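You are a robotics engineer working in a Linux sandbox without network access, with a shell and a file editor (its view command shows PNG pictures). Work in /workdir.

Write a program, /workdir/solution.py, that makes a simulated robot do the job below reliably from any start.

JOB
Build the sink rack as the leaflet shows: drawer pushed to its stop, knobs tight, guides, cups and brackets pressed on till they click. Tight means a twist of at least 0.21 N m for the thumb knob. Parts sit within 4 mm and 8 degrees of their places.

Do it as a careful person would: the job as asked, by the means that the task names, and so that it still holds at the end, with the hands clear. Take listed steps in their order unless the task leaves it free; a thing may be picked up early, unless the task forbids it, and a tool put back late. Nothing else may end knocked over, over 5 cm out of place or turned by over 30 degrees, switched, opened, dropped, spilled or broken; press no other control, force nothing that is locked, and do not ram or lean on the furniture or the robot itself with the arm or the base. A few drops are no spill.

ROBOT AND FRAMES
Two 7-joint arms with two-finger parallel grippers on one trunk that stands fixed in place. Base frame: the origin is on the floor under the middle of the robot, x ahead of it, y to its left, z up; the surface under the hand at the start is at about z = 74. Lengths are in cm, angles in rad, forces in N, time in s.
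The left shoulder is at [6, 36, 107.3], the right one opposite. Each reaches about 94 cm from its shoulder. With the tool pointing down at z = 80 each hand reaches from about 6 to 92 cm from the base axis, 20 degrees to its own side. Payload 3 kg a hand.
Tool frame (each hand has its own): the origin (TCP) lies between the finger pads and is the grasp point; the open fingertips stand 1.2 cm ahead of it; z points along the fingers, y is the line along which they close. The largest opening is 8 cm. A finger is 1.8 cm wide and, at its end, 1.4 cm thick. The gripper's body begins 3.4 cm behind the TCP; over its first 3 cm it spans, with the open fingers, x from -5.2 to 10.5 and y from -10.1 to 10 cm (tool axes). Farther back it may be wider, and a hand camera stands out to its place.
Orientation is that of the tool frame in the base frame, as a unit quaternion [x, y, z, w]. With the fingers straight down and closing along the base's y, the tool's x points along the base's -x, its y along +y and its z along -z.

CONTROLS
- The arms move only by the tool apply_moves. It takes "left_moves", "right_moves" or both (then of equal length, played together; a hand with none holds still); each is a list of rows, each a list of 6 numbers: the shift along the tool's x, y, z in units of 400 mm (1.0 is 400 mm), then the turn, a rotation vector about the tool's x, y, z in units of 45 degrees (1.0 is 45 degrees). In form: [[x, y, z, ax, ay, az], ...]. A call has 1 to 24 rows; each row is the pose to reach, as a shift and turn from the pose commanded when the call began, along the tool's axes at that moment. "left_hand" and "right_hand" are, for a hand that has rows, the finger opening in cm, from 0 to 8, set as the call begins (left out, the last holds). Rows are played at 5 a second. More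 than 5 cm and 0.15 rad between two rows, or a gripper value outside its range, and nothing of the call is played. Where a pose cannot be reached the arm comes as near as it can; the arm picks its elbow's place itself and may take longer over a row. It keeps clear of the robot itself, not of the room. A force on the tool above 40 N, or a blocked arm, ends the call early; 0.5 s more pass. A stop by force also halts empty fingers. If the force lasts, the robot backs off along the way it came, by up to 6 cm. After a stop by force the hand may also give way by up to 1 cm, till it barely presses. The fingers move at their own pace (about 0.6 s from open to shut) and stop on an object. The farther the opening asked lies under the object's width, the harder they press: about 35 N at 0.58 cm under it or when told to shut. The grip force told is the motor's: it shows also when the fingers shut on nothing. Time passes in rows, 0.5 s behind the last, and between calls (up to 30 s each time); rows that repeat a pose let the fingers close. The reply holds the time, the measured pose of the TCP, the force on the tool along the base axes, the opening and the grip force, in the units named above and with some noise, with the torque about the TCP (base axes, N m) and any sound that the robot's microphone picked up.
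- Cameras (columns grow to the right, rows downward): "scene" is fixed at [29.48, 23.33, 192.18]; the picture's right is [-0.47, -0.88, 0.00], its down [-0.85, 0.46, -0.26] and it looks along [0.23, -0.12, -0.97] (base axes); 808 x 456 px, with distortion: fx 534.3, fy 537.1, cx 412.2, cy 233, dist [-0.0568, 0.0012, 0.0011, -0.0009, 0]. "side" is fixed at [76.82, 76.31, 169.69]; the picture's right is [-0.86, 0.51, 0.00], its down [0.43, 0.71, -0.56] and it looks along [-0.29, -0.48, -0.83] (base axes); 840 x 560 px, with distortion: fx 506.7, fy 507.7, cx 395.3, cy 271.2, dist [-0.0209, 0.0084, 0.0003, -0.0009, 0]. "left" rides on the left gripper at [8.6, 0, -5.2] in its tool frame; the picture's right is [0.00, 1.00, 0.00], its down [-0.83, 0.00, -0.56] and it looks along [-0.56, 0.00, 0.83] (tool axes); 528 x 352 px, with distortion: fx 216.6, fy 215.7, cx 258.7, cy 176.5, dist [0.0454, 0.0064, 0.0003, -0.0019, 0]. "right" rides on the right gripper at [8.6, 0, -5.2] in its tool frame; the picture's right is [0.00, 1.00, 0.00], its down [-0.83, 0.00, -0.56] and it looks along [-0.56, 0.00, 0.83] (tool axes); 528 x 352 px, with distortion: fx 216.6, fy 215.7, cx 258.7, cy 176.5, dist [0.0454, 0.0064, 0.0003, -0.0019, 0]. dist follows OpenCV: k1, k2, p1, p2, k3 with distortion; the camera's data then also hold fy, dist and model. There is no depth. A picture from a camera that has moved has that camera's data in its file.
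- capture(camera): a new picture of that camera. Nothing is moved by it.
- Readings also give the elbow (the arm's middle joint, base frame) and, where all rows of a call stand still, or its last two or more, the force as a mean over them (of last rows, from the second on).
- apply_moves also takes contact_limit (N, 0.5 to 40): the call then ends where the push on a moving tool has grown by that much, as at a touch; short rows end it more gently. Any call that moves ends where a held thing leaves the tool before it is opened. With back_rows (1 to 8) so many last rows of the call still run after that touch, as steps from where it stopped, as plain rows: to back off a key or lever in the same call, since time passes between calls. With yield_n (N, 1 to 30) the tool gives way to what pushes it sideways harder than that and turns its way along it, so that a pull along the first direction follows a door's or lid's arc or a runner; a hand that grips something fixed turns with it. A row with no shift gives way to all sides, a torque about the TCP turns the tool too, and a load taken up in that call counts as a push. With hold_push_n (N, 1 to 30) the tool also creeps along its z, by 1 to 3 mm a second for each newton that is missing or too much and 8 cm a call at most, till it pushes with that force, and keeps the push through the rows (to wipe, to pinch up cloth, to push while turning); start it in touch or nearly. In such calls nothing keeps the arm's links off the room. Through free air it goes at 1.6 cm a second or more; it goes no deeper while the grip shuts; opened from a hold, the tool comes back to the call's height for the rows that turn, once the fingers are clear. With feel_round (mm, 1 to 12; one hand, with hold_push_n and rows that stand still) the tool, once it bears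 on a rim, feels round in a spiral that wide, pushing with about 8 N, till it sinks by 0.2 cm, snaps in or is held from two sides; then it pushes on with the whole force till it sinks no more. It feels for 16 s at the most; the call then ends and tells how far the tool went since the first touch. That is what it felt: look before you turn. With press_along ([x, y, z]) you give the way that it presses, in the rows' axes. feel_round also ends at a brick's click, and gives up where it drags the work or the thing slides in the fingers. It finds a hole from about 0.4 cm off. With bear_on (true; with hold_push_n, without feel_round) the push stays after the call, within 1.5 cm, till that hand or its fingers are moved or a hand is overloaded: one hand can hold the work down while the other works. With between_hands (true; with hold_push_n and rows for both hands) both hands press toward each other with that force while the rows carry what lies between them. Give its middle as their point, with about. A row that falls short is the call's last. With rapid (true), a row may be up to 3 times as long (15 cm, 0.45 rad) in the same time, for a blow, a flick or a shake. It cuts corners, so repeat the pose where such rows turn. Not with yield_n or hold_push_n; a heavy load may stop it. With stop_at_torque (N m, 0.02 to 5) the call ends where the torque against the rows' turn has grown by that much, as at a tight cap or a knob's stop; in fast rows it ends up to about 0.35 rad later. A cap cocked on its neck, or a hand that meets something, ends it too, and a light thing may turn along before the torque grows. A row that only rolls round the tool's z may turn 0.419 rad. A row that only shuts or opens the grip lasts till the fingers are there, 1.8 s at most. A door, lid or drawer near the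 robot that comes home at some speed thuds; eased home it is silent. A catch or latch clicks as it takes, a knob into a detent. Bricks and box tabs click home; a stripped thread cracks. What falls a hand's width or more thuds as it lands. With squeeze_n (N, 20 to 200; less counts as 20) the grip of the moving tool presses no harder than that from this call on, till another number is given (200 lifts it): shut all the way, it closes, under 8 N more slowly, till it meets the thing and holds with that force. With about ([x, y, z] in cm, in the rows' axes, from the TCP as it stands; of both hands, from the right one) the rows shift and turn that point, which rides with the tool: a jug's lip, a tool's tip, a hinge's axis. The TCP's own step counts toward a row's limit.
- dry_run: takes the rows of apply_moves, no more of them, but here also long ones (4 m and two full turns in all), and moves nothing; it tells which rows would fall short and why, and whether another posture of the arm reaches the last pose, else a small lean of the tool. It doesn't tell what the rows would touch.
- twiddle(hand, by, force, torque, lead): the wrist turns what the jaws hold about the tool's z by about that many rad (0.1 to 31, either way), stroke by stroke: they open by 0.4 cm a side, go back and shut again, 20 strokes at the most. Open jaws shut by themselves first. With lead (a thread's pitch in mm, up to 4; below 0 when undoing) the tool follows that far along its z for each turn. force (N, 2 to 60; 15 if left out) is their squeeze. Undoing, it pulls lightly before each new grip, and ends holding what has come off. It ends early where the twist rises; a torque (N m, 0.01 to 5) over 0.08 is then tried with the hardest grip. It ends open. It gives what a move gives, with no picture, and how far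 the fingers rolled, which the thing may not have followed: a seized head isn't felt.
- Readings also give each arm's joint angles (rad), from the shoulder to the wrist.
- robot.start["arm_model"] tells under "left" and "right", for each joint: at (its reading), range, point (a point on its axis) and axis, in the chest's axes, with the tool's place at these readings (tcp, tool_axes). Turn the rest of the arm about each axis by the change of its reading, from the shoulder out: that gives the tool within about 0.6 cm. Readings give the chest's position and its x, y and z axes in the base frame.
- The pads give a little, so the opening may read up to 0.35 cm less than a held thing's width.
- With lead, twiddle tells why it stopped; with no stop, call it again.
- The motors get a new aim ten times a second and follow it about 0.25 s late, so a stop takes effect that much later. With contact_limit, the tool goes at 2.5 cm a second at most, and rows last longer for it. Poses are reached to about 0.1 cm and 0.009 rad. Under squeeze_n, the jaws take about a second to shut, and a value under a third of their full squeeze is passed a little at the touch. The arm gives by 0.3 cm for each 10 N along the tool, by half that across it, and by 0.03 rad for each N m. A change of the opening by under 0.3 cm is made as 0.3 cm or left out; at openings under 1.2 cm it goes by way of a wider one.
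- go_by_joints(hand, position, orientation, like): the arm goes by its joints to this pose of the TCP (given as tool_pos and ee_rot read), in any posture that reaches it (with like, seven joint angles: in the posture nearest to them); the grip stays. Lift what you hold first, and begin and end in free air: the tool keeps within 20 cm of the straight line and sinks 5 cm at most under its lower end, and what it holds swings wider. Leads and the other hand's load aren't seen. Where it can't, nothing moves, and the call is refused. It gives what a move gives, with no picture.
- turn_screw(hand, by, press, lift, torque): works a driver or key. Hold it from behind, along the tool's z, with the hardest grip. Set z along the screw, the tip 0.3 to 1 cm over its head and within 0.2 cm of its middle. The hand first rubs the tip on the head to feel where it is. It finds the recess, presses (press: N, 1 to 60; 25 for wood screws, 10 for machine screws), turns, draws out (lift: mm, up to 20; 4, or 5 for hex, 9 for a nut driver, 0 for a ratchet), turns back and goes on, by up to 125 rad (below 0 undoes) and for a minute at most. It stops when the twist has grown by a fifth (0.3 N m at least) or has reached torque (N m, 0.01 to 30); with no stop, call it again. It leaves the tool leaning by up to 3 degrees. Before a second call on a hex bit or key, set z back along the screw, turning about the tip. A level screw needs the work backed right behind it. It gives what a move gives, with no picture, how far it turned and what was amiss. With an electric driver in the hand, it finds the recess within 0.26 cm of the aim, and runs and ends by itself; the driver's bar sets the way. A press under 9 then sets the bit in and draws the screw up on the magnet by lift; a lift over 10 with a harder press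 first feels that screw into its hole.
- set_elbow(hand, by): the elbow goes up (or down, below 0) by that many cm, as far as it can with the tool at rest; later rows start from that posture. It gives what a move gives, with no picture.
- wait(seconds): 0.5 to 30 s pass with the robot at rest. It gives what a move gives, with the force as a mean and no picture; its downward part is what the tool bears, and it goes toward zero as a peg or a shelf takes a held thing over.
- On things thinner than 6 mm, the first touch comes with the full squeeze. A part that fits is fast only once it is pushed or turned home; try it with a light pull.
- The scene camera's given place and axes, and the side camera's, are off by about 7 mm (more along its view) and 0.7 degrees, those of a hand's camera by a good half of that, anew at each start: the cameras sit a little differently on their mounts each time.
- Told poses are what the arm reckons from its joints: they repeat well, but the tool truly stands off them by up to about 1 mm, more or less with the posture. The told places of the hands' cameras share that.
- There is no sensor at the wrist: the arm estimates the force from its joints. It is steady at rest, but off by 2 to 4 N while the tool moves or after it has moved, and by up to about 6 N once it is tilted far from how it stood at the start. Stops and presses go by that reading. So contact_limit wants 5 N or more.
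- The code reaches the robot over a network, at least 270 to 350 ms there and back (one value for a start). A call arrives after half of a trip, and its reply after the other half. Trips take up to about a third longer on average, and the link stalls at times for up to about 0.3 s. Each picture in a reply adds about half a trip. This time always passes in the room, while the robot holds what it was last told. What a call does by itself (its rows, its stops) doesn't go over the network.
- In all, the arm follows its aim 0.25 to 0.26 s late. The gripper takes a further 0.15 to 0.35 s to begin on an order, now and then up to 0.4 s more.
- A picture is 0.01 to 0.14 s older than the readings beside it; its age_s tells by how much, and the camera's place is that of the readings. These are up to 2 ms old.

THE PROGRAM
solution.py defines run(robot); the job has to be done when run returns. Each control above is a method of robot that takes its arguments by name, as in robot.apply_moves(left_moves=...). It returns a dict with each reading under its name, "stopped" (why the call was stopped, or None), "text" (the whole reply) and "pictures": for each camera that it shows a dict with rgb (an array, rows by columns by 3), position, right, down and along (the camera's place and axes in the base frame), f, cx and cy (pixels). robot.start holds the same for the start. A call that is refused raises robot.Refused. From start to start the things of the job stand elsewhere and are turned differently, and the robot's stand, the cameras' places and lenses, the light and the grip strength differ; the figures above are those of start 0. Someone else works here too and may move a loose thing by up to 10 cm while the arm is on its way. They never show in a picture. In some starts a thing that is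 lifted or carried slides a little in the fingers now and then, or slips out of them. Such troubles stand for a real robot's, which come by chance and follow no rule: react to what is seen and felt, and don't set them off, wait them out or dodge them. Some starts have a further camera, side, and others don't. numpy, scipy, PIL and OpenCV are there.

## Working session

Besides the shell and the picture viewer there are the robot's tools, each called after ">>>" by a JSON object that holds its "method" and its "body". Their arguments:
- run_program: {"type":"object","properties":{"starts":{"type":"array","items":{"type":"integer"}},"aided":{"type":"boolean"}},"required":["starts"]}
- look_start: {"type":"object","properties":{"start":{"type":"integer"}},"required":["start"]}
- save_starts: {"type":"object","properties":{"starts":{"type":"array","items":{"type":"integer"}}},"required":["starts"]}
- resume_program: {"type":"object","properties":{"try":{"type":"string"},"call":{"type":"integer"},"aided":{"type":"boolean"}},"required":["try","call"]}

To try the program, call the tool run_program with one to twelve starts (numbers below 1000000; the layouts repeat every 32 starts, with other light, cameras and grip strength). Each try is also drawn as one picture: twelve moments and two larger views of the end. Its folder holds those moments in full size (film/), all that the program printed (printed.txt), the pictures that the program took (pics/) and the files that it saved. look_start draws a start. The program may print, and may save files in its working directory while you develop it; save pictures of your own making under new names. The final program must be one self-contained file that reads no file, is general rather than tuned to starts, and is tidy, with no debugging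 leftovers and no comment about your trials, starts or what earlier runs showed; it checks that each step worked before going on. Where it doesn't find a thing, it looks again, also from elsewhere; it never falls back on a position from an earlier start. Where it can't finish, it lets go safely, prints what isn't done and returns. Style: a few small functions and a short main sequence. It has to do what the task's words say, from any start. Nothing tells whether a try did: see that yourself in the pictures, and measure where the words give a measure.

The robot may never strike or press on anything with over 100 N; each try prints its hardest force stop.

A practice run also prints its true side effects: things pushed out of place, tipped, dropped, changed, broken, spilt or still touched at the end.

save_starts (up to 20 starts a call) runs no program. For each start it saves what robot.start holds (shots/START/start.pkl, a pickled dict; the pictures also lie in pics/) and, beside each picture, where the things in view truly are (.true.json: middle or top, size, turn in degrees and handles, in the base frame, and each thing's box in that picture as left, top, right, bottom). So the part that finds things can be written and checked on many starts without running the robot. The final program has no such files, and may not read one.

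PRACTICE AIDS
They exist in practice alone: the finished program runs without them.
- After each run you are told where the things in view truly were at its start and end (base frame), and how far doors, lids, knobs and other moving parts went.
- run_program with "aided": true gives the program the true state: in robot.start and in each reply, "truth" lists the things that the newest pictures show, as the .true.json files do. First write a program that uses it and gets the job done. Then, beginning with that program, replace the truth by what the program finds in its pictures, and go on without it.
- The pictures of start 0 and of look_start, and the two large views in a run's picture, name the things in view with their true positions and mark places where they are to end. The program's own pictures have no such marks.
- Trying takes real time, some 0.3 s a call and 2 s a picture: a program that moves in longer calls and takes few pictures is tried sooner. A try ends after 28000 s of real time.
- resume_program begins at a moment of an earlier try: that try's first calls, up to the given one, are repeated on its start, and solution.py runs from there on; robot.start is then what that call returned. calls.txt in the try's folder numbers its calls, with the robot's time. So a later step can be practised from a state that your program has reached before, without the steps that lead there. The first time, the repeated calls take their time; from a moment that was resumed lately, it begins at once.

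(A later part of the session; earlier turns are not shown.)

>>> {"method": "run_program", "body": {"starts": [48,53,96,102,76,78,79,52,54,55,57,60]}}

```text
start 48: the program ran to its end; ended at 2856 s after 1081 calls; force stops 0; side effects: none; picture: runs/025_start48/film.png
truly, at the start (base frame, cm): rack base middle [76.2, 10.7, 75.9], turned -95.0 degrees; rack drawer middle [77.7, -14.0, 77.4], turned -90.0 degrees; rack post middle [66.6, 52.7, 81.4], turned -87.0 degrees; rack post middle [66.9, 46.3, 81.4], turned -87.0 degrees; rack post middle [67.2, 39.9, 81.4], turned -87.0 degrees; rack post middle [67.5, 33.5, 81.4], turned -87.0 degrees; rack shelf middle [79.0, 43.6, 76.0], turned -87.0 degrees; rag rod middle [52.3, -27.9, 74.7], turned -97.0 degrees; drawer guide middle [91.2, -20.4, 74.5], turned -24.0 degrees; drawer guide middle [89.3, -9.0, 74.5], turned -1.0 degrees; thumb knob middle [60.8, 48.5, 75.8], turned 17.0 degrees; thumb knob middle [61.5, 64.6, 75.4], turned 138.0 degrees; thumb knob middle [50.2, 43.9, 75.1], turned 122.0 degrees; thumb knob middle [55.0, 18.0, 75.4], turned -99.0 degrees; brush cup middle [63.4, -8.6, 77.9], turned -90.0 degrees; rail bracket middle [64.5, -37.1, 74.8], turned -117.0 degrees
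truly, at the end (base frame, cm): rack base middle [70.6, 10.7, 75.9], turned -96.0 degrees; rack drawer middle [72.3, 10.4, 78.4], turned 83.0 degrees; rack post middle [63.8, 0.3, 82.4], turned -8.0 degrees; rack post middle [66.2, 22.2, 82.4], turned -98.0 degrees; rack post middle [74.8, -0.9, 82.4], turned -98.0 degrees; rack post middle [77.1, 21.0, 82.4], turned -98.0 degrees; rack shelf middle [70.5, 10.7, 89.5], turned -96.0 degrees; rag rod middle [60.7, 11.7, 89.5], turned -95.0 degrees; drawer guide middle [69.5, 1.8, 76.0], turned -96.0 degrees; drawer guide middle [71.4, 19.5, 76.0], turned -96.0 degrees; thumb knob middle [66.2, 22.2, 90.3], turned -15.0 degrees; thumb knob middle [74.8, -0.9, 90.3], turned 16.0 degrees; thumb knob middle [63.8, 0.3, 90.3], turned 174.0 degrees; thumb knob middle [77.1, 21.0, 90.3], turned -30.0 degrees; brush cup middle [73.6, -15.5, 77.9], turned 0.0 degrees; rail bracket middle [61.3, 5.8, 90.1], turned -96.0 degrees
secure True 5 0
failed [15] cpu 256 MB 318

start 53: the program ran to its end; ended at 3189 s after 1254 calls; force stops 0; side effects: none; picture: runs/025_start53/film.png
truly, at the start (base frame, cm): rack base middle [74.6, 9.8, 75.9], turned -89.0 degrees; rack drawer middle [77.7, -14.0, 77.4], turned -90.0 degrees; rack post middle [65.3, 52.6, 81.4], turned -90.0 degrees; rack post middle [65.3, 46.2, 81.4], turned -90.0 degrees; rack post middle [65.3, 39.8, 81.4], turned -90.0 degrees; rack post middle [65.3, 33.4, 81.4], turned -90.0 degrees; rack shelf middle [77.3, 43.0, 76.0], turned -90.0 degrees; rag rod middle [57.2, -18.0, 75.7], turned -90.0 degrees; drawer guide middle [61.7, -38.5, 74.5], turned -24.0 degrees; drawer guide middle [83.1, -38.5, 74.5], turned -123.0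 degrees; thumb knob middle [52.0, 41.8, 75.4], turned 150.0 degrees; thumb knob middle [60.3, 66.2, 75.4], turned -104.0 degrees; thumb knob middle [89.3, 24.9, 75.4], turned 90.0 degrees; thumb knob middle [60.1, 22.2, 75.4], turned -106.0 degrees; brush cup middle [89.9, 10.9, 76.4], turned -95.0 degrees; rail bracket middle [74.1, -36.9, 74.8], turned 157.0 degrees
truly, at the end (base frame, cm): rack base middle [69.5, 12.8, 75.9], turned -90.0 degrees; rack drawer middle [69.6, 12.9, 78.4], turned -89.0 degrees; rack post middle [64.0, 1.8, 82.4], turned -1.0 degrees; rack post middle [75.0, 1.9, 82.4], turned 88.0 degrees; rack post middle [63.8, 23.8, 82.4], turned -91.0 degrees; rack post middle [74.8, 23.9, 82.4], turned -91.0 degrees; rack shelf middle [69.5, 12.8, 89.5], turned -89.0 degrees; rag rod middle [59.6, 12.7, 89.5], turned -89.0 degrees; drawer guide middle [69.3, 21.7, 76.0], turned -89.0 degrees; drawer guide middle [69.5, 3.9, 76.0], turned -88.0 degrees; thumb knob middle [64.0, 1.8, 90.3], turned 153.0 degrees; thumb knob middle [63.8, 23.8, 90.3], turned -49.0 degrees; thumb knob middle [75.0, 1.9, 90.3], turned -41.0 degrees; thumb knob middle [74.8, 23.9, 90.3], turned -11.0 degrees; brush cup middle [78.8, 8.7, 88.3], turned -90.0 degrees; rail bracket middle [60.9, 6.9, 90.1], turned -89.0 degrees
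secure True 6 0
failed [] cpu 236 MB 309

start 96: the program ran to its end; ended at 3218 s after 1204 calls; force stops 0; side effects: none; picture: runs/025_start96/film.png
truly, at the start (base frame, cm): rack base middle [57.7, 16.5, 75.9], turned -87.0 degrees; rack drawer middle [62.7, -9.0, 77.4], turned -90.0 degrees; rack post middle [50.3, 57.6, 81.4], turned -90.0 degrees; rack post middle [50.3, 51.2, 81.4], turned -90.0 degrees; rack post middle [50.3, 44.8, 81.4], turned -90.0 degrees; rack post middle [50.3, 38.4, 81.4], turned -90.0 degrees; rack shelf middle [62.3, 48.0, 76.0], turned -90.0 degrees; rag rod middle [42.2, -13.0, 75.7], turned -90.0 degrees; drawer guide middle [63.2, -34.2, 74.5], turned 34.0 degrees; drawer guide middle [38.5, -31.9, 74.5], turned 21.0 degrees; thumb knob middle [62.3, 65.5, 75.4], turned 144.0 degrees; thumb knob middle [46.0, 59.4, 75.9], turned -95.0 degrees; thumb knob middle [42.9, 54.7, 75.8], turned -156.0 degrees; thumb knob middle [38.7, 38.6, 75.8], turned 159.0 degrees; brush cup middle [73.3, 8.1, 76.4], turned -6.0 degrees; rail bracket middle [49.1, -3.5, 75.2], turned -130.0 degrees
truly, at the end (base frame, cm): rack base middle [57.0, 17.4, 75.9], turned -80.0 degrees; rack drawer middle [57.1, 17.3, 78.4], turned -80.0 degrees; rack post middle [64.2, 7.4, 82.4], turned 9.0 degrees; rack post middle [60.4, 29.1, 82.5], turned 9.0 degrees; rack post middle [49.6, 27.4, 82.4], turned -81.0 degrees; rack post middle [53.3, 5.5, 82.4], turned 8.0 degrees; rack shelf middle [56.9, 17.4, 89.5], turned -80.0 degrees; rag rod middle [47.2, 15.6, 89.5], turned 100.0 degrees; drawer guide middle [58.4, 8.6, 76.0], turned -80.0 degrees; drawer guide middle [55.4, 26.1, 76.0], turned 100.0 degrees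; thumb knob middle [60.4, 29.1, 90.3], turned -19.0 degrees; thumb knob middle [49.6, 27.4, 90.3], turned 26.0 degrees; thumb knob middle [64.2, 7.4, 90.3], turned 9.0 degrees; thumb knob middle [53.3, 5.5, 90.3], turned -48.0 degrees; brush cup middle [65.2, 23.1, 88.3], turned -80.0 degrees; rail bracket middle [47.3, 21.6, 90.1], turned -80.0 degrees
secure True 5 0
failed [15] cpu 248 MB 306

start 102: the program ran to its end; ended at 2252 s after 1080 calls; force stops 0; side effects: none; picture: runs/025_start102/film.png
truly, at the start (base frame, cm): rack base middle [56.2, 7.7, 75.9], turned -78.0 degrees; rack drawer middle [57.7, -19.0, 77.4], turned -90.0 degrees; rack post middle [45.3, 47.6, 81.4], turned -90.0 degrees; rack post middle [45.3, 41.2, 81.4], turned -90.0 degrees; rack post middle [45.3, 34.8, 81.4], turned -90.0 degrees; rack post middle [45.3, 28.4, 81.4], turned -90.0 degrees; rack shelf middle [57.3, 38.0, 76.0], turned -90.0 degrees; rag rod middle [37.2, -23.0, 75.7], turned -90.0 degrees; drawer guide middle [63.2, -44.3, 74.5], turned 29.0 degrees; drawer guide middle [46.8, -44.9, 74.5], turned -100.0 degrees; thumb knob middle [32.1, 47.6, 75.4], turned 87.0 degrees; thumb knob middle [39.1, 56.1, 75.4], turned 126.0 degrees; thumb knob middle [32.1, 39.1, 75.4], turned -172.0 degrees; thumb knob middle [33.5, 0.4, 75.4], turned -128.0 degrees; brush cup middle [43.9, -13.6, 76.8], turned -5.0 degrees; rail bracket middle [48.3, -33.7, 75.2], turned 108.0 degrees
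truly, at the end (base frame, cm): rack base middle [56.3, 7.7, 75.9], turned -78.0 degrees; rack drawer middle [43.6, -19.5, 77.4], turned -124.0 degrees; rack post middle [45.3, 47.6, 81.4], turned -90.0 degrees; rack post middle [45.3, 41.2, 81.4], turned -90.0 degrees; rack post middle [45.3, 34.8, 81.4], turned -90.0 degrees; rack post middle [45.3, 28.4, 81.4], turned -90.0 degrees; rack shelf middle [57.3, 38.0, 76.0], turned -90.0 degrees; rag rod middle [27.6, -19.4, 75.7], turned -98.0 degrees; drawer guide middle [54.3, 16.4, 76.0], turned 102.0 degrees; drawer guide middle [58.0, -1.0, 76.0], turned -78.0 degrees; thumb knob middle [32.1, 47.6, 75.4], turned 87.0 degrees; thumb knob middle [39.1, 56.1, 75.4], turned 126.0 degrees; thumb knob middle [32.1, 39.1, 75.4], turned -172.0 degrees; brush cup middle [35.6, -11.0, 76.8], turned -12.0 degrees; rail bracket middle [37.5, -31.5, 75.2], turned 101.0 degrees; brush cup middle [32.5, -17.4, 76.8], turned 66.0 degrees
secure True 2 0
failed [2] cpu 320 MB 271

start 76: the program ran to its end; ended at 3307 s after 1264 calls; force stops 3, the hardest at 40 N; side effects: none; picture: runs/025_start76/film.png
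truly, at the start (base frame, cm): rack base middle [55.4, -3.3, 75.9], turned -93.0 degrees; rack drawer middle [57.7, -29.0, 77.4], turned -90.0 degrees; rack post middle [45.3, 37.6, 81.4], turned -90.0 degrees; rack post middle [45.3, 31.2, 81.4], turned -90.0 degrees; rack post middle [45.3, 24.8, 81.4], turned -90.0 degrees; rack post middle [45.3, 18.4, 81.4], turned -90.0 degrees; rack shelf middle [57.3, 28.0, 76.0], turned -90.0 degrees; rag rod middle [63.5, -51.8, 74.7], turned 152.0 degrees; drawer guide middle [44.7, -54.1, 74.5], turned 112.0 degrees; drawer guide middle [45.8, -42.0, 74.9], turned 8.0 degrees; thumb knob middle [36.6, 21.9, 75.8], turned -29.0 degrees; thumb knob middle [31.8, 28.7, 75.4], turned -94.0 degrees; thumb knob middle [40.9, 30.7, 75.8], turned 172.0 degrees; thumb knob middle [36.6, 0.9, 75.4], turned 86.0 degrees; brush cup middle [43.4, -23.6, 77.9], turned -90.0 degrees; rail bracket middle [68.6, -6.8, 74.8], turned -102.0 degrees
truly, at the end (base frame, cm): rack base middle [55.5, -3.6, 75.9], turned -91.0 degrees; rack drawer middle [55.7, -3.7, 78.4], turned -91.0 degrees; rack post middle [49.7, -14.5, 82.4], turned -3.0 degrees; rack post middle [60.7, -14.7, 82.4], turned 87.0 degrees; rack post middle [61.1, 7.3, 82.4], turned 88.0 degrees; rack post middle [50.2, 7.5, 82.4], turned 87.0 degrees; rack shelf middle [55.5, -3.5, 89.5], turned -90.0 degrees; rag rod middle [45.7, -3.4, 89.5], turned -90.0 degrees; drawer guide middle [55.6, 5.3, 76.0], turned -91.0 degrees; drawer guide middle [55.3, -12.5, 76.0], turned 90.0 degrees; thumb knob middle [49.7, -14.5, 90.3], turned -100.0 degrees; thumb knob middle [61.1, 7.3, 90.3], turned 172.0 degrees; thumb knob middle [60.7, -14.7, 90.3], turned -7.0 degrees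; thumb knob middle [50.2, 7.5, 90.3], turned 35.0 degrees; brush cup middle [64.7, 0.6, 88.3], turned -91.0 degrees; rail bracket middle [46.8, 2.3, 90.1], turned -91.0 degrees
secure True 6 0
failed [] cpu 359 MB 310

start 78: the program ran to its end; ended at 2908 s after 1104 calls; force stops 0; side effects: none; picture: runs/025_start78/film.png
truly, at the start (base frame, cm): rack base middle [61.0, 11.6, 75.9], turned -81.0 degrees; rack drawer middle [62.7, -14.0, 77.4], turned -90.0 degrees; rack post middle [50.3, 52.6, 81.4], turned -90.0 degrees; rack post middle [50.3, 46.2, 81.4], turned -90.0 degrees; rack post middle [50.3, 39.8, 81.4], turned -90.0 degrees; rack post middle [50.3, 33.4, 81.4], turned -90.0 degrees; rack shelf middle [62.3, 43.0, 76.0], turned -90.0 degrees; rag rod middle [74.2, -13.2, 74.7], turned -101.0 degrees; drawer guide middle [41.5, -36.2, 74.5], turned 84.0 degrees; drawer guide middle [75.4, -28.0, 74.5], turned -7.0 degrees; thumb knob middle [37.0, 47.7, 75.4], turned -93.0 degrees; thumb knob middle [72.5, 41.0, 75.7], turned 7.0 degrees; thumb knob middle [45.3, 62.5, 75.4], turned 161.0 degrees; thumb knob middle [44.3, 22.8, 75.4], turned 45.0 degrees; brush cup middle [42.9, -0.5, 76.4], turned 74.0 degrees; rail bracket middle [68.7, -36.8, 74.8], turned -169.0 degrees
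truly, at the end (base frame, cm): rack base middle [60.8, 11.5, 75.9], turned -81.0 degrees; rack drawer middle [61.0, 11.6, 78.4], turned -81.0 degrees; rack post middle [64.5, 23.2, 82.4], turned 8.0 degrees; rack post middle [67.9, 1.5, 82.4], turned 7.0 degrees; rack post middle [53.6, 21.5, 82.4], turned 7.0 degrees; rack post middle [57.0, -0.2, 82.4], turned 97.0 degrees; rack shelf middle [60.7, 11.5, 89.5], turned -80.0 degrees; rag rod middle [51.0, 10.1, 89.5], turned -81.0 degrees; drawer guide middle [62.1, 2.7, 76.0], turned -81.0 degrees; drawer guide middle [59.4, 20.3, 76.0], turned -81.0 degrees; thumb knob middle [53.6, 21.5, 90.3], turned 149.0 degrees; thumb knob middle [64.5, 23.2, 90.3], turned 157.0 degrees; thumb knob middle [67.9, 1.5, 90.3], turned 161.0 degrees; thumb knob middle [57.0, -0.2, 90.3], turned -33.0 degrees; brush cup middle [69.1, 17.2, 88.3], turned -81.0 degrees; rail bracket middle [53.1, 4.4, 90.1], turned -81.0 degrees
secure True 6 0
failed [] cpu 214 MB 254

start 79: the program ran to its end; ended at 2707 s after 1009 calls; force stops 0; side effects: none; picture: runs/025_start79/film.png
truly, at the start (base frame, cm): rack base middle [65.0, 10.2, 75.9], turned -85.0 degrees; rack drawer middle [67.7, -19.0, 77.4], turned -90.0 degrees; rack post middle [54.6, 48.5, 81.4], turned -90.0 degrees; rack post middle [54.5, 42.1, 81.4], turned -90.0 degrees; rack post middle [54.5, 35.7, 81.4], turned -90.0 degrees; rack post middle [54.5, 29.3, 81.4], turned -90.0 degrees; rack shelf middle [66.5, 38.9, 76.0], turned -90.0 degrees; rag rod middle [40.9, -19.2, 74.7], turned 97.0 degrees; drawer guide middle [67.2, -41.2, 74.5], turned -83.0 degrees; drawer guide middle [50.8, -42.9, 74.5], turned -69.0 degrees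; thumb knob middle [52.7, 62.1, 75.4], turned 173.0 degrees; thumb knob middle [42.6, 32.8, 75.7], turned 169.0 degrees; thumb knob middle [42.4, 15.1, 75.4], turned -88.0 degrees; thumb knob middle [48.4, 19.4, 75.4], turned -112.0 degrees; brush cup middle [53.4, -13.6, 77.9], turned -90.0 degrees; rail bracket middle [56.9, -33.5, 75.2], turned 85.0 degrees
truly, at the end (base frame, cm): rack base middle [60.2, 7.8, 75.9], turned -83.0 degrees; rack drawer middle [60.3, 7.9, 78.4], turned -83.0 degrees; rack post middle [53.3, 18.0, 82.4], turned 5.0 degrees; rack post middle [66.9, -2.5, 82.4], turned -85.0 degrees; rack post middle [64.1, 19.3, 82.4], turned -84.0 degrees; rack post middle [56.0, -3.8, 82.4], turned -84.0 degrees; rack shelf middle [60.1, 7.8, 89.5], turned -83.0 degrees; rag rod middle [50.3, 6.4, 89.5], turned 97.0 degrees; drawer guide middle [59.0, 16.6, 76.0], turned 97.0 degrees; drawer guide middle [61.2, -1.1, 76.0], turned 98.0 degrees; thumb knob middle [66.9, -2.5, 90.3], turned 169.0 degrees; thumb knob middle [53.3, 18.0, 90.3], turned -26.0 degrees; thumb knob middle [64.1, 19.3, 90.3], turned -138.0 degrees; thumb knob middle [56.0, -3.8, 90.3], turned 143.0 degrees; brush cup middle [68.8, 13.1, 88.3], turned -83.0 degrees; rail bracket middle [52.2, 1.0, 90.1], turned -83.0 degrees
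secure True 6 0
failed [] cpu 205 MB 310

start 52: the program ran to its end; ended at 3052 s after 1187 calls; force stops 0; side effects: none; picture: runs/025_start52/film.png
truly, at the start (base frame, cm): rack base middle [69.6, 12.5, 75.9], turned -89.0 degrees; rack drawer middle [72.7, -14.0, 77.4], turned -90.0 degrees; rack post middle [60.3, 52.6, 81.4], turned -90.0 degrees; rack post middle [60.3, 46.2, 81.4], turned -90.0 degrees; rack post middle [60.3, 39.8, 81.4], turned -90.0 degrees; rack post middle [60.3, 33.4, 81.4], turned -90.0 degrees; rack shelf middle [72.3, 43.0, 76.0], turned -90.0 degrees; rag rod middle [48.4, -18.7, 75.3], turned 80.0 degrees; drawer guide middle [82.5, -34.3, 74.5], turned -16.0 degrees; drawer guide middle [59.2, -11.1, 74.9], turned 16.0 degrees; thumb knob middle [56.0, 37.9, 75.8], turned 7.0 degrees; thumb knob middle [51.3, 54.2, 75.8], turned -132.0 degrees; thumb knob middle [67.5, 61.1, 75.4], turned 112.0 degrees; thumb knob middle [49.3, 12.8, 75.4], turned 148.0 degrees; brush cup middle [47.9, -0.2, 76.4], turned -180.0 degrees; rail bracket middle [54.3, 0.7, 74.8], turned 107.0 degrees
truly, at the end (base frame, cm): rack base middle [69.7, 12.5, 75.9], turned -89.0 degrees; rack drawer middle [69.8, 12.5, 78.4], turned -89.0 degrees; rack post middle [63.9, 23.4, 82.4], turned -1.0 degrees; rack post middle [64.2, 1.4, 82.4], turned -91.0 degrees; rack post middle [75.2, 1.6, 82.4], turned -91.0 degrees; rack post middle [74.9, 23.6, 82.4], turned -91.0 degrees; rack shelf middle [69.6, 12.5, 89.5], turned -89.0 degrees; rag rod middle [59.8, 12.4, 89.5], turned 91.0 degrees; drawer guide middle [69.4, 21.4, 76.0], turned 91.0 degrees; drawer guide middle [69.7, 3.6, 76.0], turned 91.0 degrees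; thumb knob middle [63.9, 23.4, 90.3], turned -65.0 degrees; thumb knob middle [64.2, 1.4, 90.3], turned 52.0 degrees; thumb knob middle [75.2, 1.6, 90.3], turned 173.0 degrees; thumb knob middle [74.9, 23.6, 90.3], turned -116.0 degrees; brush cup middle [78.9, 8.5, 88.3], turned -89.0 degrees; rail bracket middle [60.8, 18.2, 90.1], turned -89.0 degrees
secure True 6 0
failed [] cpu 226 MB 305

start 54: the program ran to its end; ended at 2659 s after 1067 calls; force stops 0; side effects: sr post1 on the floor; sr post3 on the floor; sr shelf on the floor; sr knob0 on the floor; sr knob3 on the floor; picture: runs/025_start54/film.png
truly, at the start (base frame, cm): rack base middle [63.3, 13.6, 75.9], turned -99.0 degrees; rack drawer middle [67.7, -14.0, 77.4], turned -90.0 degrees; rack post middle [55.3, 52.6, 81.4], turned -90.0 degrees; rack post middle [55.3, 46.2, 81.4], turned -90.0 degrees; rack post middle [55.3, 39.8, 81.4], turned -90.0 degrees; rack post middle [55.3, 33.4, 81.4], turned -90.0 degrees; rack shelf middle [67.3, 43.0, 76.0], turned -90.0 degrees; rag rod middle [42.7, -5.0, 74.7], turned 79.0 degrees; drawer guide middle [61.5, -37.2, 74.5], turned -57.0 degrees; drawer guide middle [76.5, 4.6, 74.5], turned 4.0 degrees; thumb knob middle [56.1, 64.7, 75.4], turned 123.0 degrees; thumb knob middle [59.1, 59.2, 75.4], turned 76.0 degrees; thumb knob middle [41.1, 50.4, 75.4], turned -127.0 degrees; thumb knob middle [43.4, 12.9, 75.4], turned -172.0 degrees; brush cup middle [52.3, -8.4, 77.1], turned -82.0 degrees; rail bracket middle [57.2, -28.7, 75.2], turned 166.0 degrees
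truly, at the end (base frame, cm): rack base middle [63.3, 13.6, 75.9], turned -99.0 degrees; rack drawer middle [63.5, 13.6, 78.4], turned -99.0 degrees; rack post middle [56.1, 3.6, 82.4], turned 171.0 degrees; rack post middle [27.6, -50.9, 9.8], turned -60.0 degrees; rack post middle [59.4, 25.3, 82.4], turned -99.0 degrees; rack post middle [47.1, -40.4, 9.8], turned 30.0 degrees; rack shelf middle [35.2, -41.4, 2.3], turned 28.0 degrees; rag rod middle [42.7, -5.0, 74.7], turned 79.0 degrees; drawer guide middle [64.5, 22.4, 76.0], turned -99.0 degrees; drawer guide middle [61.8, 4.8, 76.0], turned -99.0 degrees; thumb knob middle [28.0, -51.6, 2.0], turned -127.0 degrees; thumb knob middle [59.1, 59.2, 75.4], turned 76.0 degrees; thumb knob middle [66.5, 39.5, 76.3], turned -68.0 degrees; thumb knob middle [47.5, -41.0, 2.0], turned -119.0 degrees; brush cup middle [71.5, 64.0, 76.4], turned -120.0 degrees; rail bracket middle [57.9, -28.5, 75.2], turned 167.0 degrees
secure True 2 0
failed [10, 11] cpu 342 MB 309

start 55: the program ran to its end; ended at 2852 s after 1085 calls; force stops 0; side effects: none; picture: runs/025_start55/film.png
truly, at the start (base frame, cm): rack base middle [67.8, 1.2, 75.9], turned -94.0 degrees; rack drawer middle [72.7, -24.0, 77.4], turned -90.0 degrees; rack post middle [60.3, 42.6, 81.4], turned -90.0 degrees; rack post middle [60.3, 36.2, 81.4], turned -90.0 degrees; rack post middle [60.3, 29.8, 81.4], turned -90.0 degrees; rack post middle [60.3, 23.4, 81.4], turned -90.0 degrees; rack shelf middle [72.3, 33.0, 76.0], turned -90.0 degrees; rag rod middle [74.3, -47.3, 75.2], turned -76.0 degrees; drawer guide middle [83.0, -40.2, 74.5], turned 32.0 degrees; drawer guide middle [55.2, -48.0, 74.5], turned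 -51.0 degrees; thumb knob middle [48.0, 3.6, 75.4], turned 150.0 degrees; thumb knob middle [47.9, 50.3, 75.4], turned 144.0 degrees; thumb knob middle [46.5, 36.0, 75.4], turned 139.0 degrees; thumb knob middle [60.7, 16.6, 75.4], turned -51.0 degrees; brush cup middle [58.2, -19.4, 76.8], turned 42.0 degrees; rail bracket middle [46.6, -4.9, 74.8], turned 18.0 degrees
truly, at the end (base frame, cm): rack base middle [71.5, 2.9, 75.9], turned -93.0 degrees; rack drawer middle [71.6, 2.9, 78.4], turned -93.0 degrees; rack post middle [66.5, 14.2, 82.4], turned -95.0 degrees; rack post middle [77.5, 13.6, 82.4], turned -95.0 degrees; rack post middle [76.2, -8.4, 82.4], turned 85.0 degrees; rack post middle [65.3, -7.8, 82.4], turned 175.0 degrees; rack shelf middle [71.4, 3.0, 89.5], turned -94.0 degrees; rag rod middle [61.6, 3.8, 89.5], turned -94.0 degrees; drawer guide middle [70.9, -6.0, 76.0], turned 86.0 degrees; drawer guide middle [71.9, 11.8, 76.0], turned 87.0 degrees; thumb knob middle [77.5, 13.6, 90.3], turned -166.0 degrees; thumb knob middle [76.2, -8.4, 90.3], turned 24.0 degrees; thumb knob middle [65.3, -7.8, 90.3], turned -40.0 degrees; thumb knob middle [66.5, 14.2, 90.3], turned 119.0 degrees; brush cup middle [80.4, -1.8, 88.3], turned -93.0 degrees; rail bracket middle [63.1, 9.3, 90.1], turned -94.0 degrees
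secure True 6 0
failed [] cpu 206 MB 308

start 57: the program ran to its end; ended at 3168 s after 1369 calls; force stops 0; side effects: none; picture: runs/025_start57/film.png
truly, at the start (base frame, cm): rack base middle [65.5, 16.0, 75.9], turned -89.0 degrees; rack drawer middle [67.7, -9.0, 77.4], turned -90.0 degrees; rack post middle [55.3, 57.6, 81.4], turned -90.0 degrees; rack post middle [55.3, 51.2, 81.4], turned -90.0 degrees; rack post middle [55.3, 44.8, 81.4], turned -90.0 degrees; rack post middle [55.3, 38.4, 81.4], turned -90.0 degrees; rack shelf middle [67.3, 48.0, 76.0], turned -90.0 degrees; rag rod middle [56.5, -29.2, 74.7], turned 172.0 degrees; drawer guide middle [88.9, -29.6, 74.5], turned -46.0 degrees; drawer guide middle [41.8, -19.1, 74.5], turned -5.0 degrees; thumb knob middle [66.4, 67.9, 75.4], turned 100.0 degrees; thumb knob middle [50.2, 44.6, 75.8], turned -11.0 degrees; thumb knob middle [47.5, 59.9, 75.8], turned -48.0 degrees; thumb knob middle [52.9, 28.7, 75.4], turned 148.0 degrees; brush cup middle [54.2, -3.9, 76.8], turned 103.0 degrees; rail bracket middle [46.2, -1.9, 75.6], turned 0.0 degrees
truly, at the end (base frame, cm): rack base middle [65.5, 16.0, 75.9], turned -89.0 degrees; rack drawer middle [67.3, -12.0, 77.4], turned -89.0 degrees; rack post middle [55.3, 57.6, 81.4], turned -90.0 degrees; rack post middle [55.3, 51.2, 81.4], turned -90.0 degrees; rack post middle [55.3, 44.8, 81.4], turned -90.0 degrees; rack post middle [55.3, 38.4, 81.4], turned -90.0 degrees; rack shelf middle [67.3, 48.0, 76.0], turned -90.0 degrees; rag rod middle [56.5, -29.2, 74.7], turned 172.0 degrees; drawer guide middle [66.2, 30.5, 75.4], turned 91.0 degrees; drawer guide middle [65.2, 24.9, 76.0], turned 92.0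 degrees; thumb knob middle [66.4, 67.9, 75.4], turned 100.0 degrees; thumb knob middle [50.2, 44.6, 75.8], turned -11.0 degrees; thumb knob middle [47.5, 59.9, 75.8], turned -48.0 degrees; thumb knob middle [75.7, 66.3, 75.4], turned 120.0 degrees; brush cup middle [46.9, 9.5, 76.4], turned 90.0 degrees; rail bracket middle [47.0, 28.3, 74.8], turned -165.0 degrees
secure True 1 0
failed [1] cpu 702 MB 315

start 60: the program ran to its end; ended at 3249 s after 1340 calls; force stops 0; side effects: none; picture: runs/025_start60/film.png
truly, at the start (base frame, cm): rack base middle [74.0, 1.2, 75.9], turned -92.0 degrees; rack drawer middle [77.7, -24.0, 77.4], turned -90.0 degrees; rack post middle [65.3, 42.6, 81.4], turned -90.0 degrees; rack post middle [65.3, 36.2, 81.4], turned -90.0 degrees; rack post middle [65.3, 29.8, 81.4], turned -90.0 degrees; rack post middle [65.3, 23.4, 81.4], turned -90.0 degrees; rack shelf middle [77.3, 33.0, 76.0], turned -90.0 degrees; rag rod middle [57.2, -28.0, 75.7], turned -90.0 degrees; drawer guide middle [71.8, -35.3, 74.9], turned 89.0 degrees; drawer guide middle [74.9, -49.3, 74.5], turned 70.0 degrees; thumb knob middle [84.3, 49.3, 75.3], turned -143.0 degrees; thumb knob middle [60.2, 47.4, 75.7], turned 128.0 degrees; thumb knob middle [51.8, 32.4, 75.4], turned 180.0 degrees; thumb knob middle [56.7, 3.5, 75.4], turned -177.0 degrees; brush cup middle [58.3, -9.2, 76.4], turned 61.0 degrees; rail bracket middle [60.5, -48.5, 74.8], turned 160.0 degrees
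truly, at the end (base frame, cm): rack base middle [73.9, 1.2, 75.9], turned -91.0 degrees; rack drawer middle [74.1, 1.2, 78.4], turned -91.0 degrees; rack post middle [68.1, -9.7, 82.4], turned -93.0 degrees; rack post middle [79.6, 12.1, 82.4], turned -93.0 degrees; rack post middle [68.6, 12.4, 82.4], turned -94.0 degrees; rack post middle [79.0, -9.9, 82.4], turned -93.0 degrees; rack shelf middle [73.9, 1.3, 89.5], turned -91.0 degrees; rag rod middle [57.2, -28.0, 75.7], turned -90.0 degrees; drawer guide middle [73.6, -7.7, 76.0], turned 89.0 degrees; drawer guide middle [74.0, 10.1, 76.0], turned -91.0 degrees; thumb knob middle [68.6, 12.4, 90.3], turned -93.0 degrees; thumb knob middle [79.0, -9.9, 90.3], turned 121.0 degrees; thumb knob middle [68.1, -9.7, 90.3], turned 126.0 degrees; thumb knob middle [79.6, 12.1, 90.3], turned -87.0 degrees; brush cup middle [75.6, -25.1, 77.9], turned 0.0 degrees; rail bracket middle [65.4, 7.2, 90.1], turned -91.0 degrees
secure True 4 0
failed [14, 15] cpu 253 MB 307
```

```bash
cd /workdir; for s in 48 96 60; do echo "=== $s"; n=$(grep -n "CHECKPOINT 14" runs/025_start$s/log.txt | cut -d: -f1); tail -n +$n runs/025_start$s/log.txt | cut -c1-170 | head -75; done
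```

```text
=== 48
2442 CHECKPOINT 14 873
2450 inspect cup [ 63.5 -16.4  77.9] 2 0.9 [0.  0.3]
2450 pick cup [ 63.5 -16.4  77.9] left [0.  0.  0.6] 1.1 0.7 1.4 0.0 0.45 [-0. -0. -1.]
2464   front 1.07
2464   shift [0.01 0.26]
2471   clasp left 1.1 1.06 34.2 [ 0.1 -1.5  2.6] 0.02
2474   held left 1 1.06 [0.61 0.61] [-0.03 -0.01  0.08 -0.54 -1.17  0.2 ] 
2474   options left 1.4 7.4 28
2481   held left 1 1.06 [0.54 0.56] [-0.02 -0.01  0.05  0.05 -0.69  0.15] 
2481   rack 1 0.6 [ 0.07 -0.01 -0.01  0.01  0.11  0.18]
2485   rack 2 0.56 [-0.01 -0.01  0.01 -0.02  0.1   0.01]
2491   height [-0.01 -0.01  0.19]
2494   touch [0.44 0.34] [-0.8  0.3  1.5] ose now lies on the row's line, as far along as the tool got
2494   height [0.02 0.15 0.21]
2498   touch [0.41 0.43] [-0.6 -0.5  3.2] ose now lies on the row's line, as far along as the tool got
2498   height [ 0.07 -0.06  0.2 ]
2502   touch [0.58 0.35] [ 0.1 -0.6  1.3] ose now lies on the row's line, as far along as the tool got
2502   height [0.03 0.01 0.37]
2506   touch [0.57 0.31] [-0.4 -0.5  0.8] ose now lies on the row's line, as far along as the tool got
2506   height [0.02 0.03 0.37]
2509   height [0.01 0.04 0.18]
2512   press 15.0 {} 
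2516 SOUND heard: snap
2516   press 30 {} heard: snap
2516   height [0.2  0.04 0.03]
2526 the left arm finds no way
2535   rack 2 0.5 [-0.02  0.06 -0.01 -0.11  0.    0.01]
2535 check cup 1.11 5 [-0.01  0.01  0.03  0.1   0.34 -0.24] 0.04 0.4
2538 CHECKPOINT 15 925
2546 inspect cup [63.4 -9.  77.9] 2 1.17 [0.1 0.2]
2546 pick cup [63.3 -8.9 77.9] right [0.  0.  0.8] 1.1 0.7 2.5 0.4 0.45 [ 0.01  0.26 -0.97]
2549   front 1.14
2549   shift [0.02 0.17]
2556   clasp right 1.1 1.06 34.1 [-1.8 -1.5 -0.5] 0.01
2559   held right 1 1.06 [0.53 0.54] [-0.05 -0.03  0.   -0.31 -0.05 -0.26] 
2559   options right 1.7 8.5 28
2570 the right arm finds no way
2581 find rack 3 1.11 1.11 [0.02 0.02]
2581   rack 3 0.49 [ 0.    0.    0.01  0.06 -0.1   0.  ]
2581   options right 1.7 8.5 28
2592 the right arm finds no way
2597 the other arm is in the way
2603 find rack 3 0.94 0.94 [0.03 0.09]
2603   rack 3 0.5 [ 0.02  0.01 -0.02  0.08 -0.05  0.02]
2603   options right 1.7 8.5 28
2614 the right arm finds no way
2618 the other arm is in the way
2625 find rack 3 0.96 0.96 [0.01 0.09]
2625   rack 3 0.48 [ 0.    0.02 -0.02  0.09  0.09  0.04]
2625   options right 1.7 8.5 28
2637 the right arm finds no way
2642 the other arm is in the way
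2648 find rack 3 1.03 1.03 [0.03 0.01]
2648   rack 3 0.54 [-0.01 -0.01  0.03  0.01 -0.04 -0.  ]
2648   options right 1.7 8.5 28
2659 the right arm finds no way
2663 the other arm is in the way
2670 find rack 3 1.01 1.01 [0.02 0.02]
2670   rack 3 0.52 [-0.01 -0.    0.01  0.06  0.02  0.01]
2670   options right 1.7 8.4 28
2677 the right arm finds no way
2679 the other arm is in the way
2679 the other arm is in the way
2685 find rack 3 1.09 1.09 [0.03 0.02]
2685   rack 3 0.55 [-0.01 -0.    0.01 -0.02  0.02 -0.01]
2685   options right 1.7 8.5 28
2692 the right arm finds no way
2702 find rack 3 1.12 1.12 [0.02 0.01]
2702   rack 3 0.56 [-0.01 -0.01  0.02  0.02  0.01  0.01]
2702   options right 1.7 8.4 28
2713 the right arm finds no way
2714 CHECKPOINT 16 1018
2714 put down cup [ 73.7 -18.2  80.4]
2723 the cup has left the right hand
2746 find rack 3 1.15 1.15 [0.02 0.01]
=== 96
2736 CHECKPOINT 14 963
2754 inspect cup [72.3 69.5 76.4] 2 0.88 [0.1 0.3]
2754 pick cup [72.2 69.5 76.3] left [ 0.   3.6 -4.3] 5.6 0.7 5.3 0.0 1.2 [-0.   -0.16 -0.99]
2757   front 0.87
2757   shift [0.04 0.24]
2764   clasp left 5.6 5.55 43.3 [-0.2 -0.4  0.6] -0.07
2767   held left 1 5.55 [0.54 0.33] [-0.11 -0.01 -0.17  0.39  0.03 -0.2 ] 
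2767   options left inf 5.3 3
2767   meeting 8 5.1 [ 63. -18.  93.] [[-0.42, -0.76, -0.5], [0.28, 0.41, -0.87]]
2785   held left 2 5.55 [0.56 0.56] [-0.14  0.01 -0.16  0.4   0.08 -0.11] 
2792   clasp right 1.1 1.05 43.0 [-0.1  0.9  0.7] -0.03
2797   held right 2 1.05 [0.52 0.51] [ 0.06  0.04  0.04 -0.39  0.41 -0.73] 
2802   options right 2.9 8.3 28
2814   held right 1 1.05 [0.55 0.54] [-0.1   0.    0.1  -0.01 -0.72 -0.01] 
2819   held right 2 1.05 [0.53 0.53] [-0.1  -0.    0.17  0.96 -1.58  0.21] 
2823   rack 2 0.44 [ 0.17  0.   -0.02 -0.14 -0.04 -0.06]
2827   rack 3 0.43 [ 0.   -0.01 -0.   -0.06 -0.03 -0.03]
2832   height [0.02 0.04 0.07]
2836   touch [0.35 0.33] [1.9 2.  0.6] ose now lies on the row's line, as far along as the tool got
2836   height [ 0.03 -0.07  0.14]
2839   touch [0.26 0.3 ] [0.3 1.2 0.4] ose now lies on the row's line, as far along as the tool got
2839   height [ 0.07 -0.03  0.05]
2843   touch [0.34 0.39] [1.8 2.3 1.3] ose now lies on the row's line, as far along as the tool got
2843   height [0.07 0.01 0.13]
2847   touch [0.44 0.33] [ 0.4 -0.2  0.6] ose now lies on the row's line, as far along as the tool got
2847   height [-0.01  0.06  0.23]
2850   height [0.09 0.   0.04]
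2854   press 15.0 {} 
2857 SOUND heard: snap
2857   press 30 {} heard: snap
2857   height [ 0.22  0.06 -0.13]
2867   rack 2 0.49 [-0.    0.12  0.02 -0.23  0.14 -0.17]
2867 check cup 0.97 5 [-0.    0.    0.    0.06  0.41 -0.12] 0.02 0.4
2870 CHECKPOINT 15 1028
2878 inspect cup [ 50.4 -10.3  76.9] 2 0.91 [0.2 0.4]
2878 pick cup [ 50.2 -10.4  76.9] left [ 0.   3.6 -4.3] 5.6 0.7 4.6 0.2 1.2 [ 0.16  0.01 -0.99]
2888   front 0.77
2888   shift [0.01 0.27]
2895   clasp left 5.6 5.55 42.9 [-0.6 -0.5  2. ] -0.01
2898   held left 1 5.55 [0.67 0.5 ] [-0.1   0.03 -0.21 -0.32 -0.31 -0.6 ] 
2898   options left inf 4.4 1
2898   meeting 8 6.9 [67. -6. 99.] [[-0.19, -0.96, -0.2], [0.32, 0.14, -0.94]]
2912   held left 2 5.55 [0.37 0.4 ] [-0.16 -0.   -0.03 -0.21 -0.1   0.08] 
2919   clasp right 1.1 1.05 42.8 [ 1.3  0.7 -0.1] 0.03
2924   held right 2 1.05 [0.44 0.35] [ 0.11  0.02 -0.1   0.05 -1.39  0.15] 
2928   options right 1.5 7.4 28
2935 the right arm finds no way
2946 find rack 3 1.1 1.1 [0.22 0.34]
2946   rack 3 0.57 [-0.01  0.   -0.01  0.09 -0.17  0.08]
2946   options right 1.5 7.4 28
2956 the right arm finds no way
2967 find rack 3 1.13 1.13 [0.03 0.  ]
2967   rack 3 0.64 [-0.   -0.01 -0.01 -0.14  0.05 -0.  ]
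2967   options right 1.5 7.4 28
2977 the right arm finds no way
2987 find rack 3 1.17 1.17 [0.03 0.02]
2987   rack 3 0.61 [ 0.   -0.   -0.   -0.02 -0.06  0.01]
2987   options right 1.5 7.4 28
2997 the right arm finds no way
3008 find rack 3 1.22 1.22 [0.02 0.04]
3008   rack 3 0.62 [-0. -0.  0. -0. -0.  0.]
3008   options right 1.5 7.4 28
3018 the right arm finds no way
3028 find rack 3 1.22 1.22 [0.03 0.01]
3028   rack 3 0.61 [-0.01  0.    0.01  0.08  0.   -0.01]
3028   options right 1.5 7.4 28
3038 the right arm finds no way
3048 find rack 3 1.19 1.19 [0.02 0.06]
3048   rack 3 0.62 [-0.    0.    0.01 -0.04  0.   -0.02]
3048   options right 1.5 7.4 28
3058 the right arm finds no way
3069 find rack 3 1.13 1.13 [0.01 0.04]
3069   rack 3 0.57 [ 0.01  0.01 -0.01  0.11 -0.06  0.04]
3069   options right 1.5 7.4 28
3078 the right arm finds no way
=== 60
2722 CHECKPOINT 14 1057
2728 inspect cup [58.3 -9.2 76.5] 2 0.8 [0.1 0.3]
2728 pick cup [58.4 -9.2 76.4] right [ 0.   3.6 -4.3] 5.6 0.7 5.5 0.0 1.2 [ 0.14 -0.07 -0.99]
2735   front 0.71
2735   shift [0.02 0.12]
2741   clasp right 5.6 5.57 31.8 [-1.2 -2.5  0.3] -0.07
2744   held right 1 5.57 [0.47 0.37] [-0.01  0.01 -0.17 -0.07 -0.82  0.44] 
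2744   options right inf 5.4 6
2744   meeting 8 7.6 [65. 31. 94.] [[0.82, 0.26, -0.51], [-0.05, -0.85, -0.52]]
2760   held right 2 5.57 [0.5  0.49] [-0.11 -0.04 -0.05 -0.53 -0.16  1.12] 
2767   clasp left 1.1 1.06 32.0 [ 2.9 -1.2 -3.3] -0.01
2772   held left 2 1.06 [0.48 0.49] [ 0.04  0.02  0.06  0.   -0.74  0.18] 
2776   options left 1.8 8.4 28
2786 the left arm finds no way
2801 find rack 3 1.13 1.13 [0.02 0.04]
2801   rack 3 0.46 [ 0.    0.02 -0.03  0.02 -0.03 -0.04]
2801   options left 1.8 8.4 28
2812 the left arm finds no way
2826 find rack 3 1.19 1.19 [0.03 0.01]
2826   rack 3 0.46 [ 0.01 -0.01  0.04  0.01  0.15  0.02]
2826   options left 1.8 8.4 28
2836 the left arm finds no way
2850 find rack 3 1.08 1.08 [0.02 0.02]
2850   rack 3 0.5 [-0.    0.03 -0.06 -0.03 -0.02 -0.06]
2850   options left 1.8 8.5 28
2860 the left arm finds no way
2874 find rack 3 1.09 1.09 [0.04 0.07]
2874   rack 3 0.42 [-0.02  0.   -0.01  0.04  0.14 -0.04]
2874   options left 1.8 8.4 28
2886 the left arm finds no way
2897 find rack 3 1.11 1.11 [0.04 0.07]
2897   rack 3 0.44 [ 0.03 -0.01  0.04  0.01 -0.06 -0.01]
2897   options left 1.8 8.4 28
2906 the left arm finds no way
2918 find rack 3 1.18 1.18 [0.01 0.  ]
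2918   rack 3 0.45 [ 0.   -0.    0.01  0.    0.01 -0.  ]
2918   options left 1.8 8.4 28
2927 the left arm finds no way
2941 find rack 3 1.08 1.08 [0.03 0.04]
2941   rack 3 0.47 [-0.01  0.01 -0.04 -0.06 -0.02 -0.03]
2941   options left 1.8 8.5 28
2951 the left arm finds no way
2953 CHECKPOINT 15 1177
2953   options left inf 11.6 38
2953   meeting 8 8.8 [61. 26. 95.] [[-0.02, -1.0, -0.05], [0.04, 0.29, -0.96]]
2969   held left 2 1.06 [0.46 0.48] [-0.12 -0.02  0.13 -0.16  0.08  0.35] 
2975   clasp right 4.63 4.56 31.5 [-1.3 -1.8 -0.8] -0.1
2980   held right 2 4.56 [0.41 0.42] [ 0.03  0.05  0.08 -0.08  0.5   0.64] 
2983   options right inf 8.6 56
2983   meeting 8 11.2 [ 62.  31. 103.] [[-0.02, 1.0, -0.08], [0.01, -1.0, 0.08]]
2993   held right 2 4.56 [0.46 0.33] [ 0.08  0.11 -0.21 -0.79 -1.63 -0.66] 
3000   clasp left 4.63 4.56 32.2 [ 5.8 -2.3 -1.8] -0.02
3004   held left 2 4.56 [0.46 0.44] [-0.04  0.01 -0.14 -0.44  0.86 -1.02] 
3008   options left inf 5.6 3
3008   meeting 8 6.8 [71. 21. 93.] [[0.39, -0.92, -0.07], [0.31, 0.46, -0.83]]
3016   held left 2 4.56 [0.49 0.49] [ 0.02 -0.   -0.05  0.01 -0.39  0.12] 
3023   clasp right 1.1 1.07 31.8 [ 0.7 -1.6 -1.1] 0.01
3028   held right 2 1.07 [0.48 0.48] [ 0.    0.05 -0.05  0.23 -0.55  0.25] 
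3031   options right 2.2 8.6 28
3039 the right arm finds no way
3043 the other arm is in the way
3043 the other arm is in the way
3043 the other arm is in the way
3046 the other arm is in the way
3046 the other arm is in the way
3053 find rack 3 0.97 0.97 [0.09 0.28]
3053   rack 3 0.48 [-0.   -0.04  0.03 -0.01 -0.08 -0.03]
3053   options right 2.2 8.6 28
3065 the right arm finds no way
3069 the other arm is in the way
3069 the other arm is in the way
3069 the other arm is in the way
3072 the other arm is in the way
3072 the other arm is in the way
3080 find rack 3 0.82 0.82 [0.06 0.07]
```

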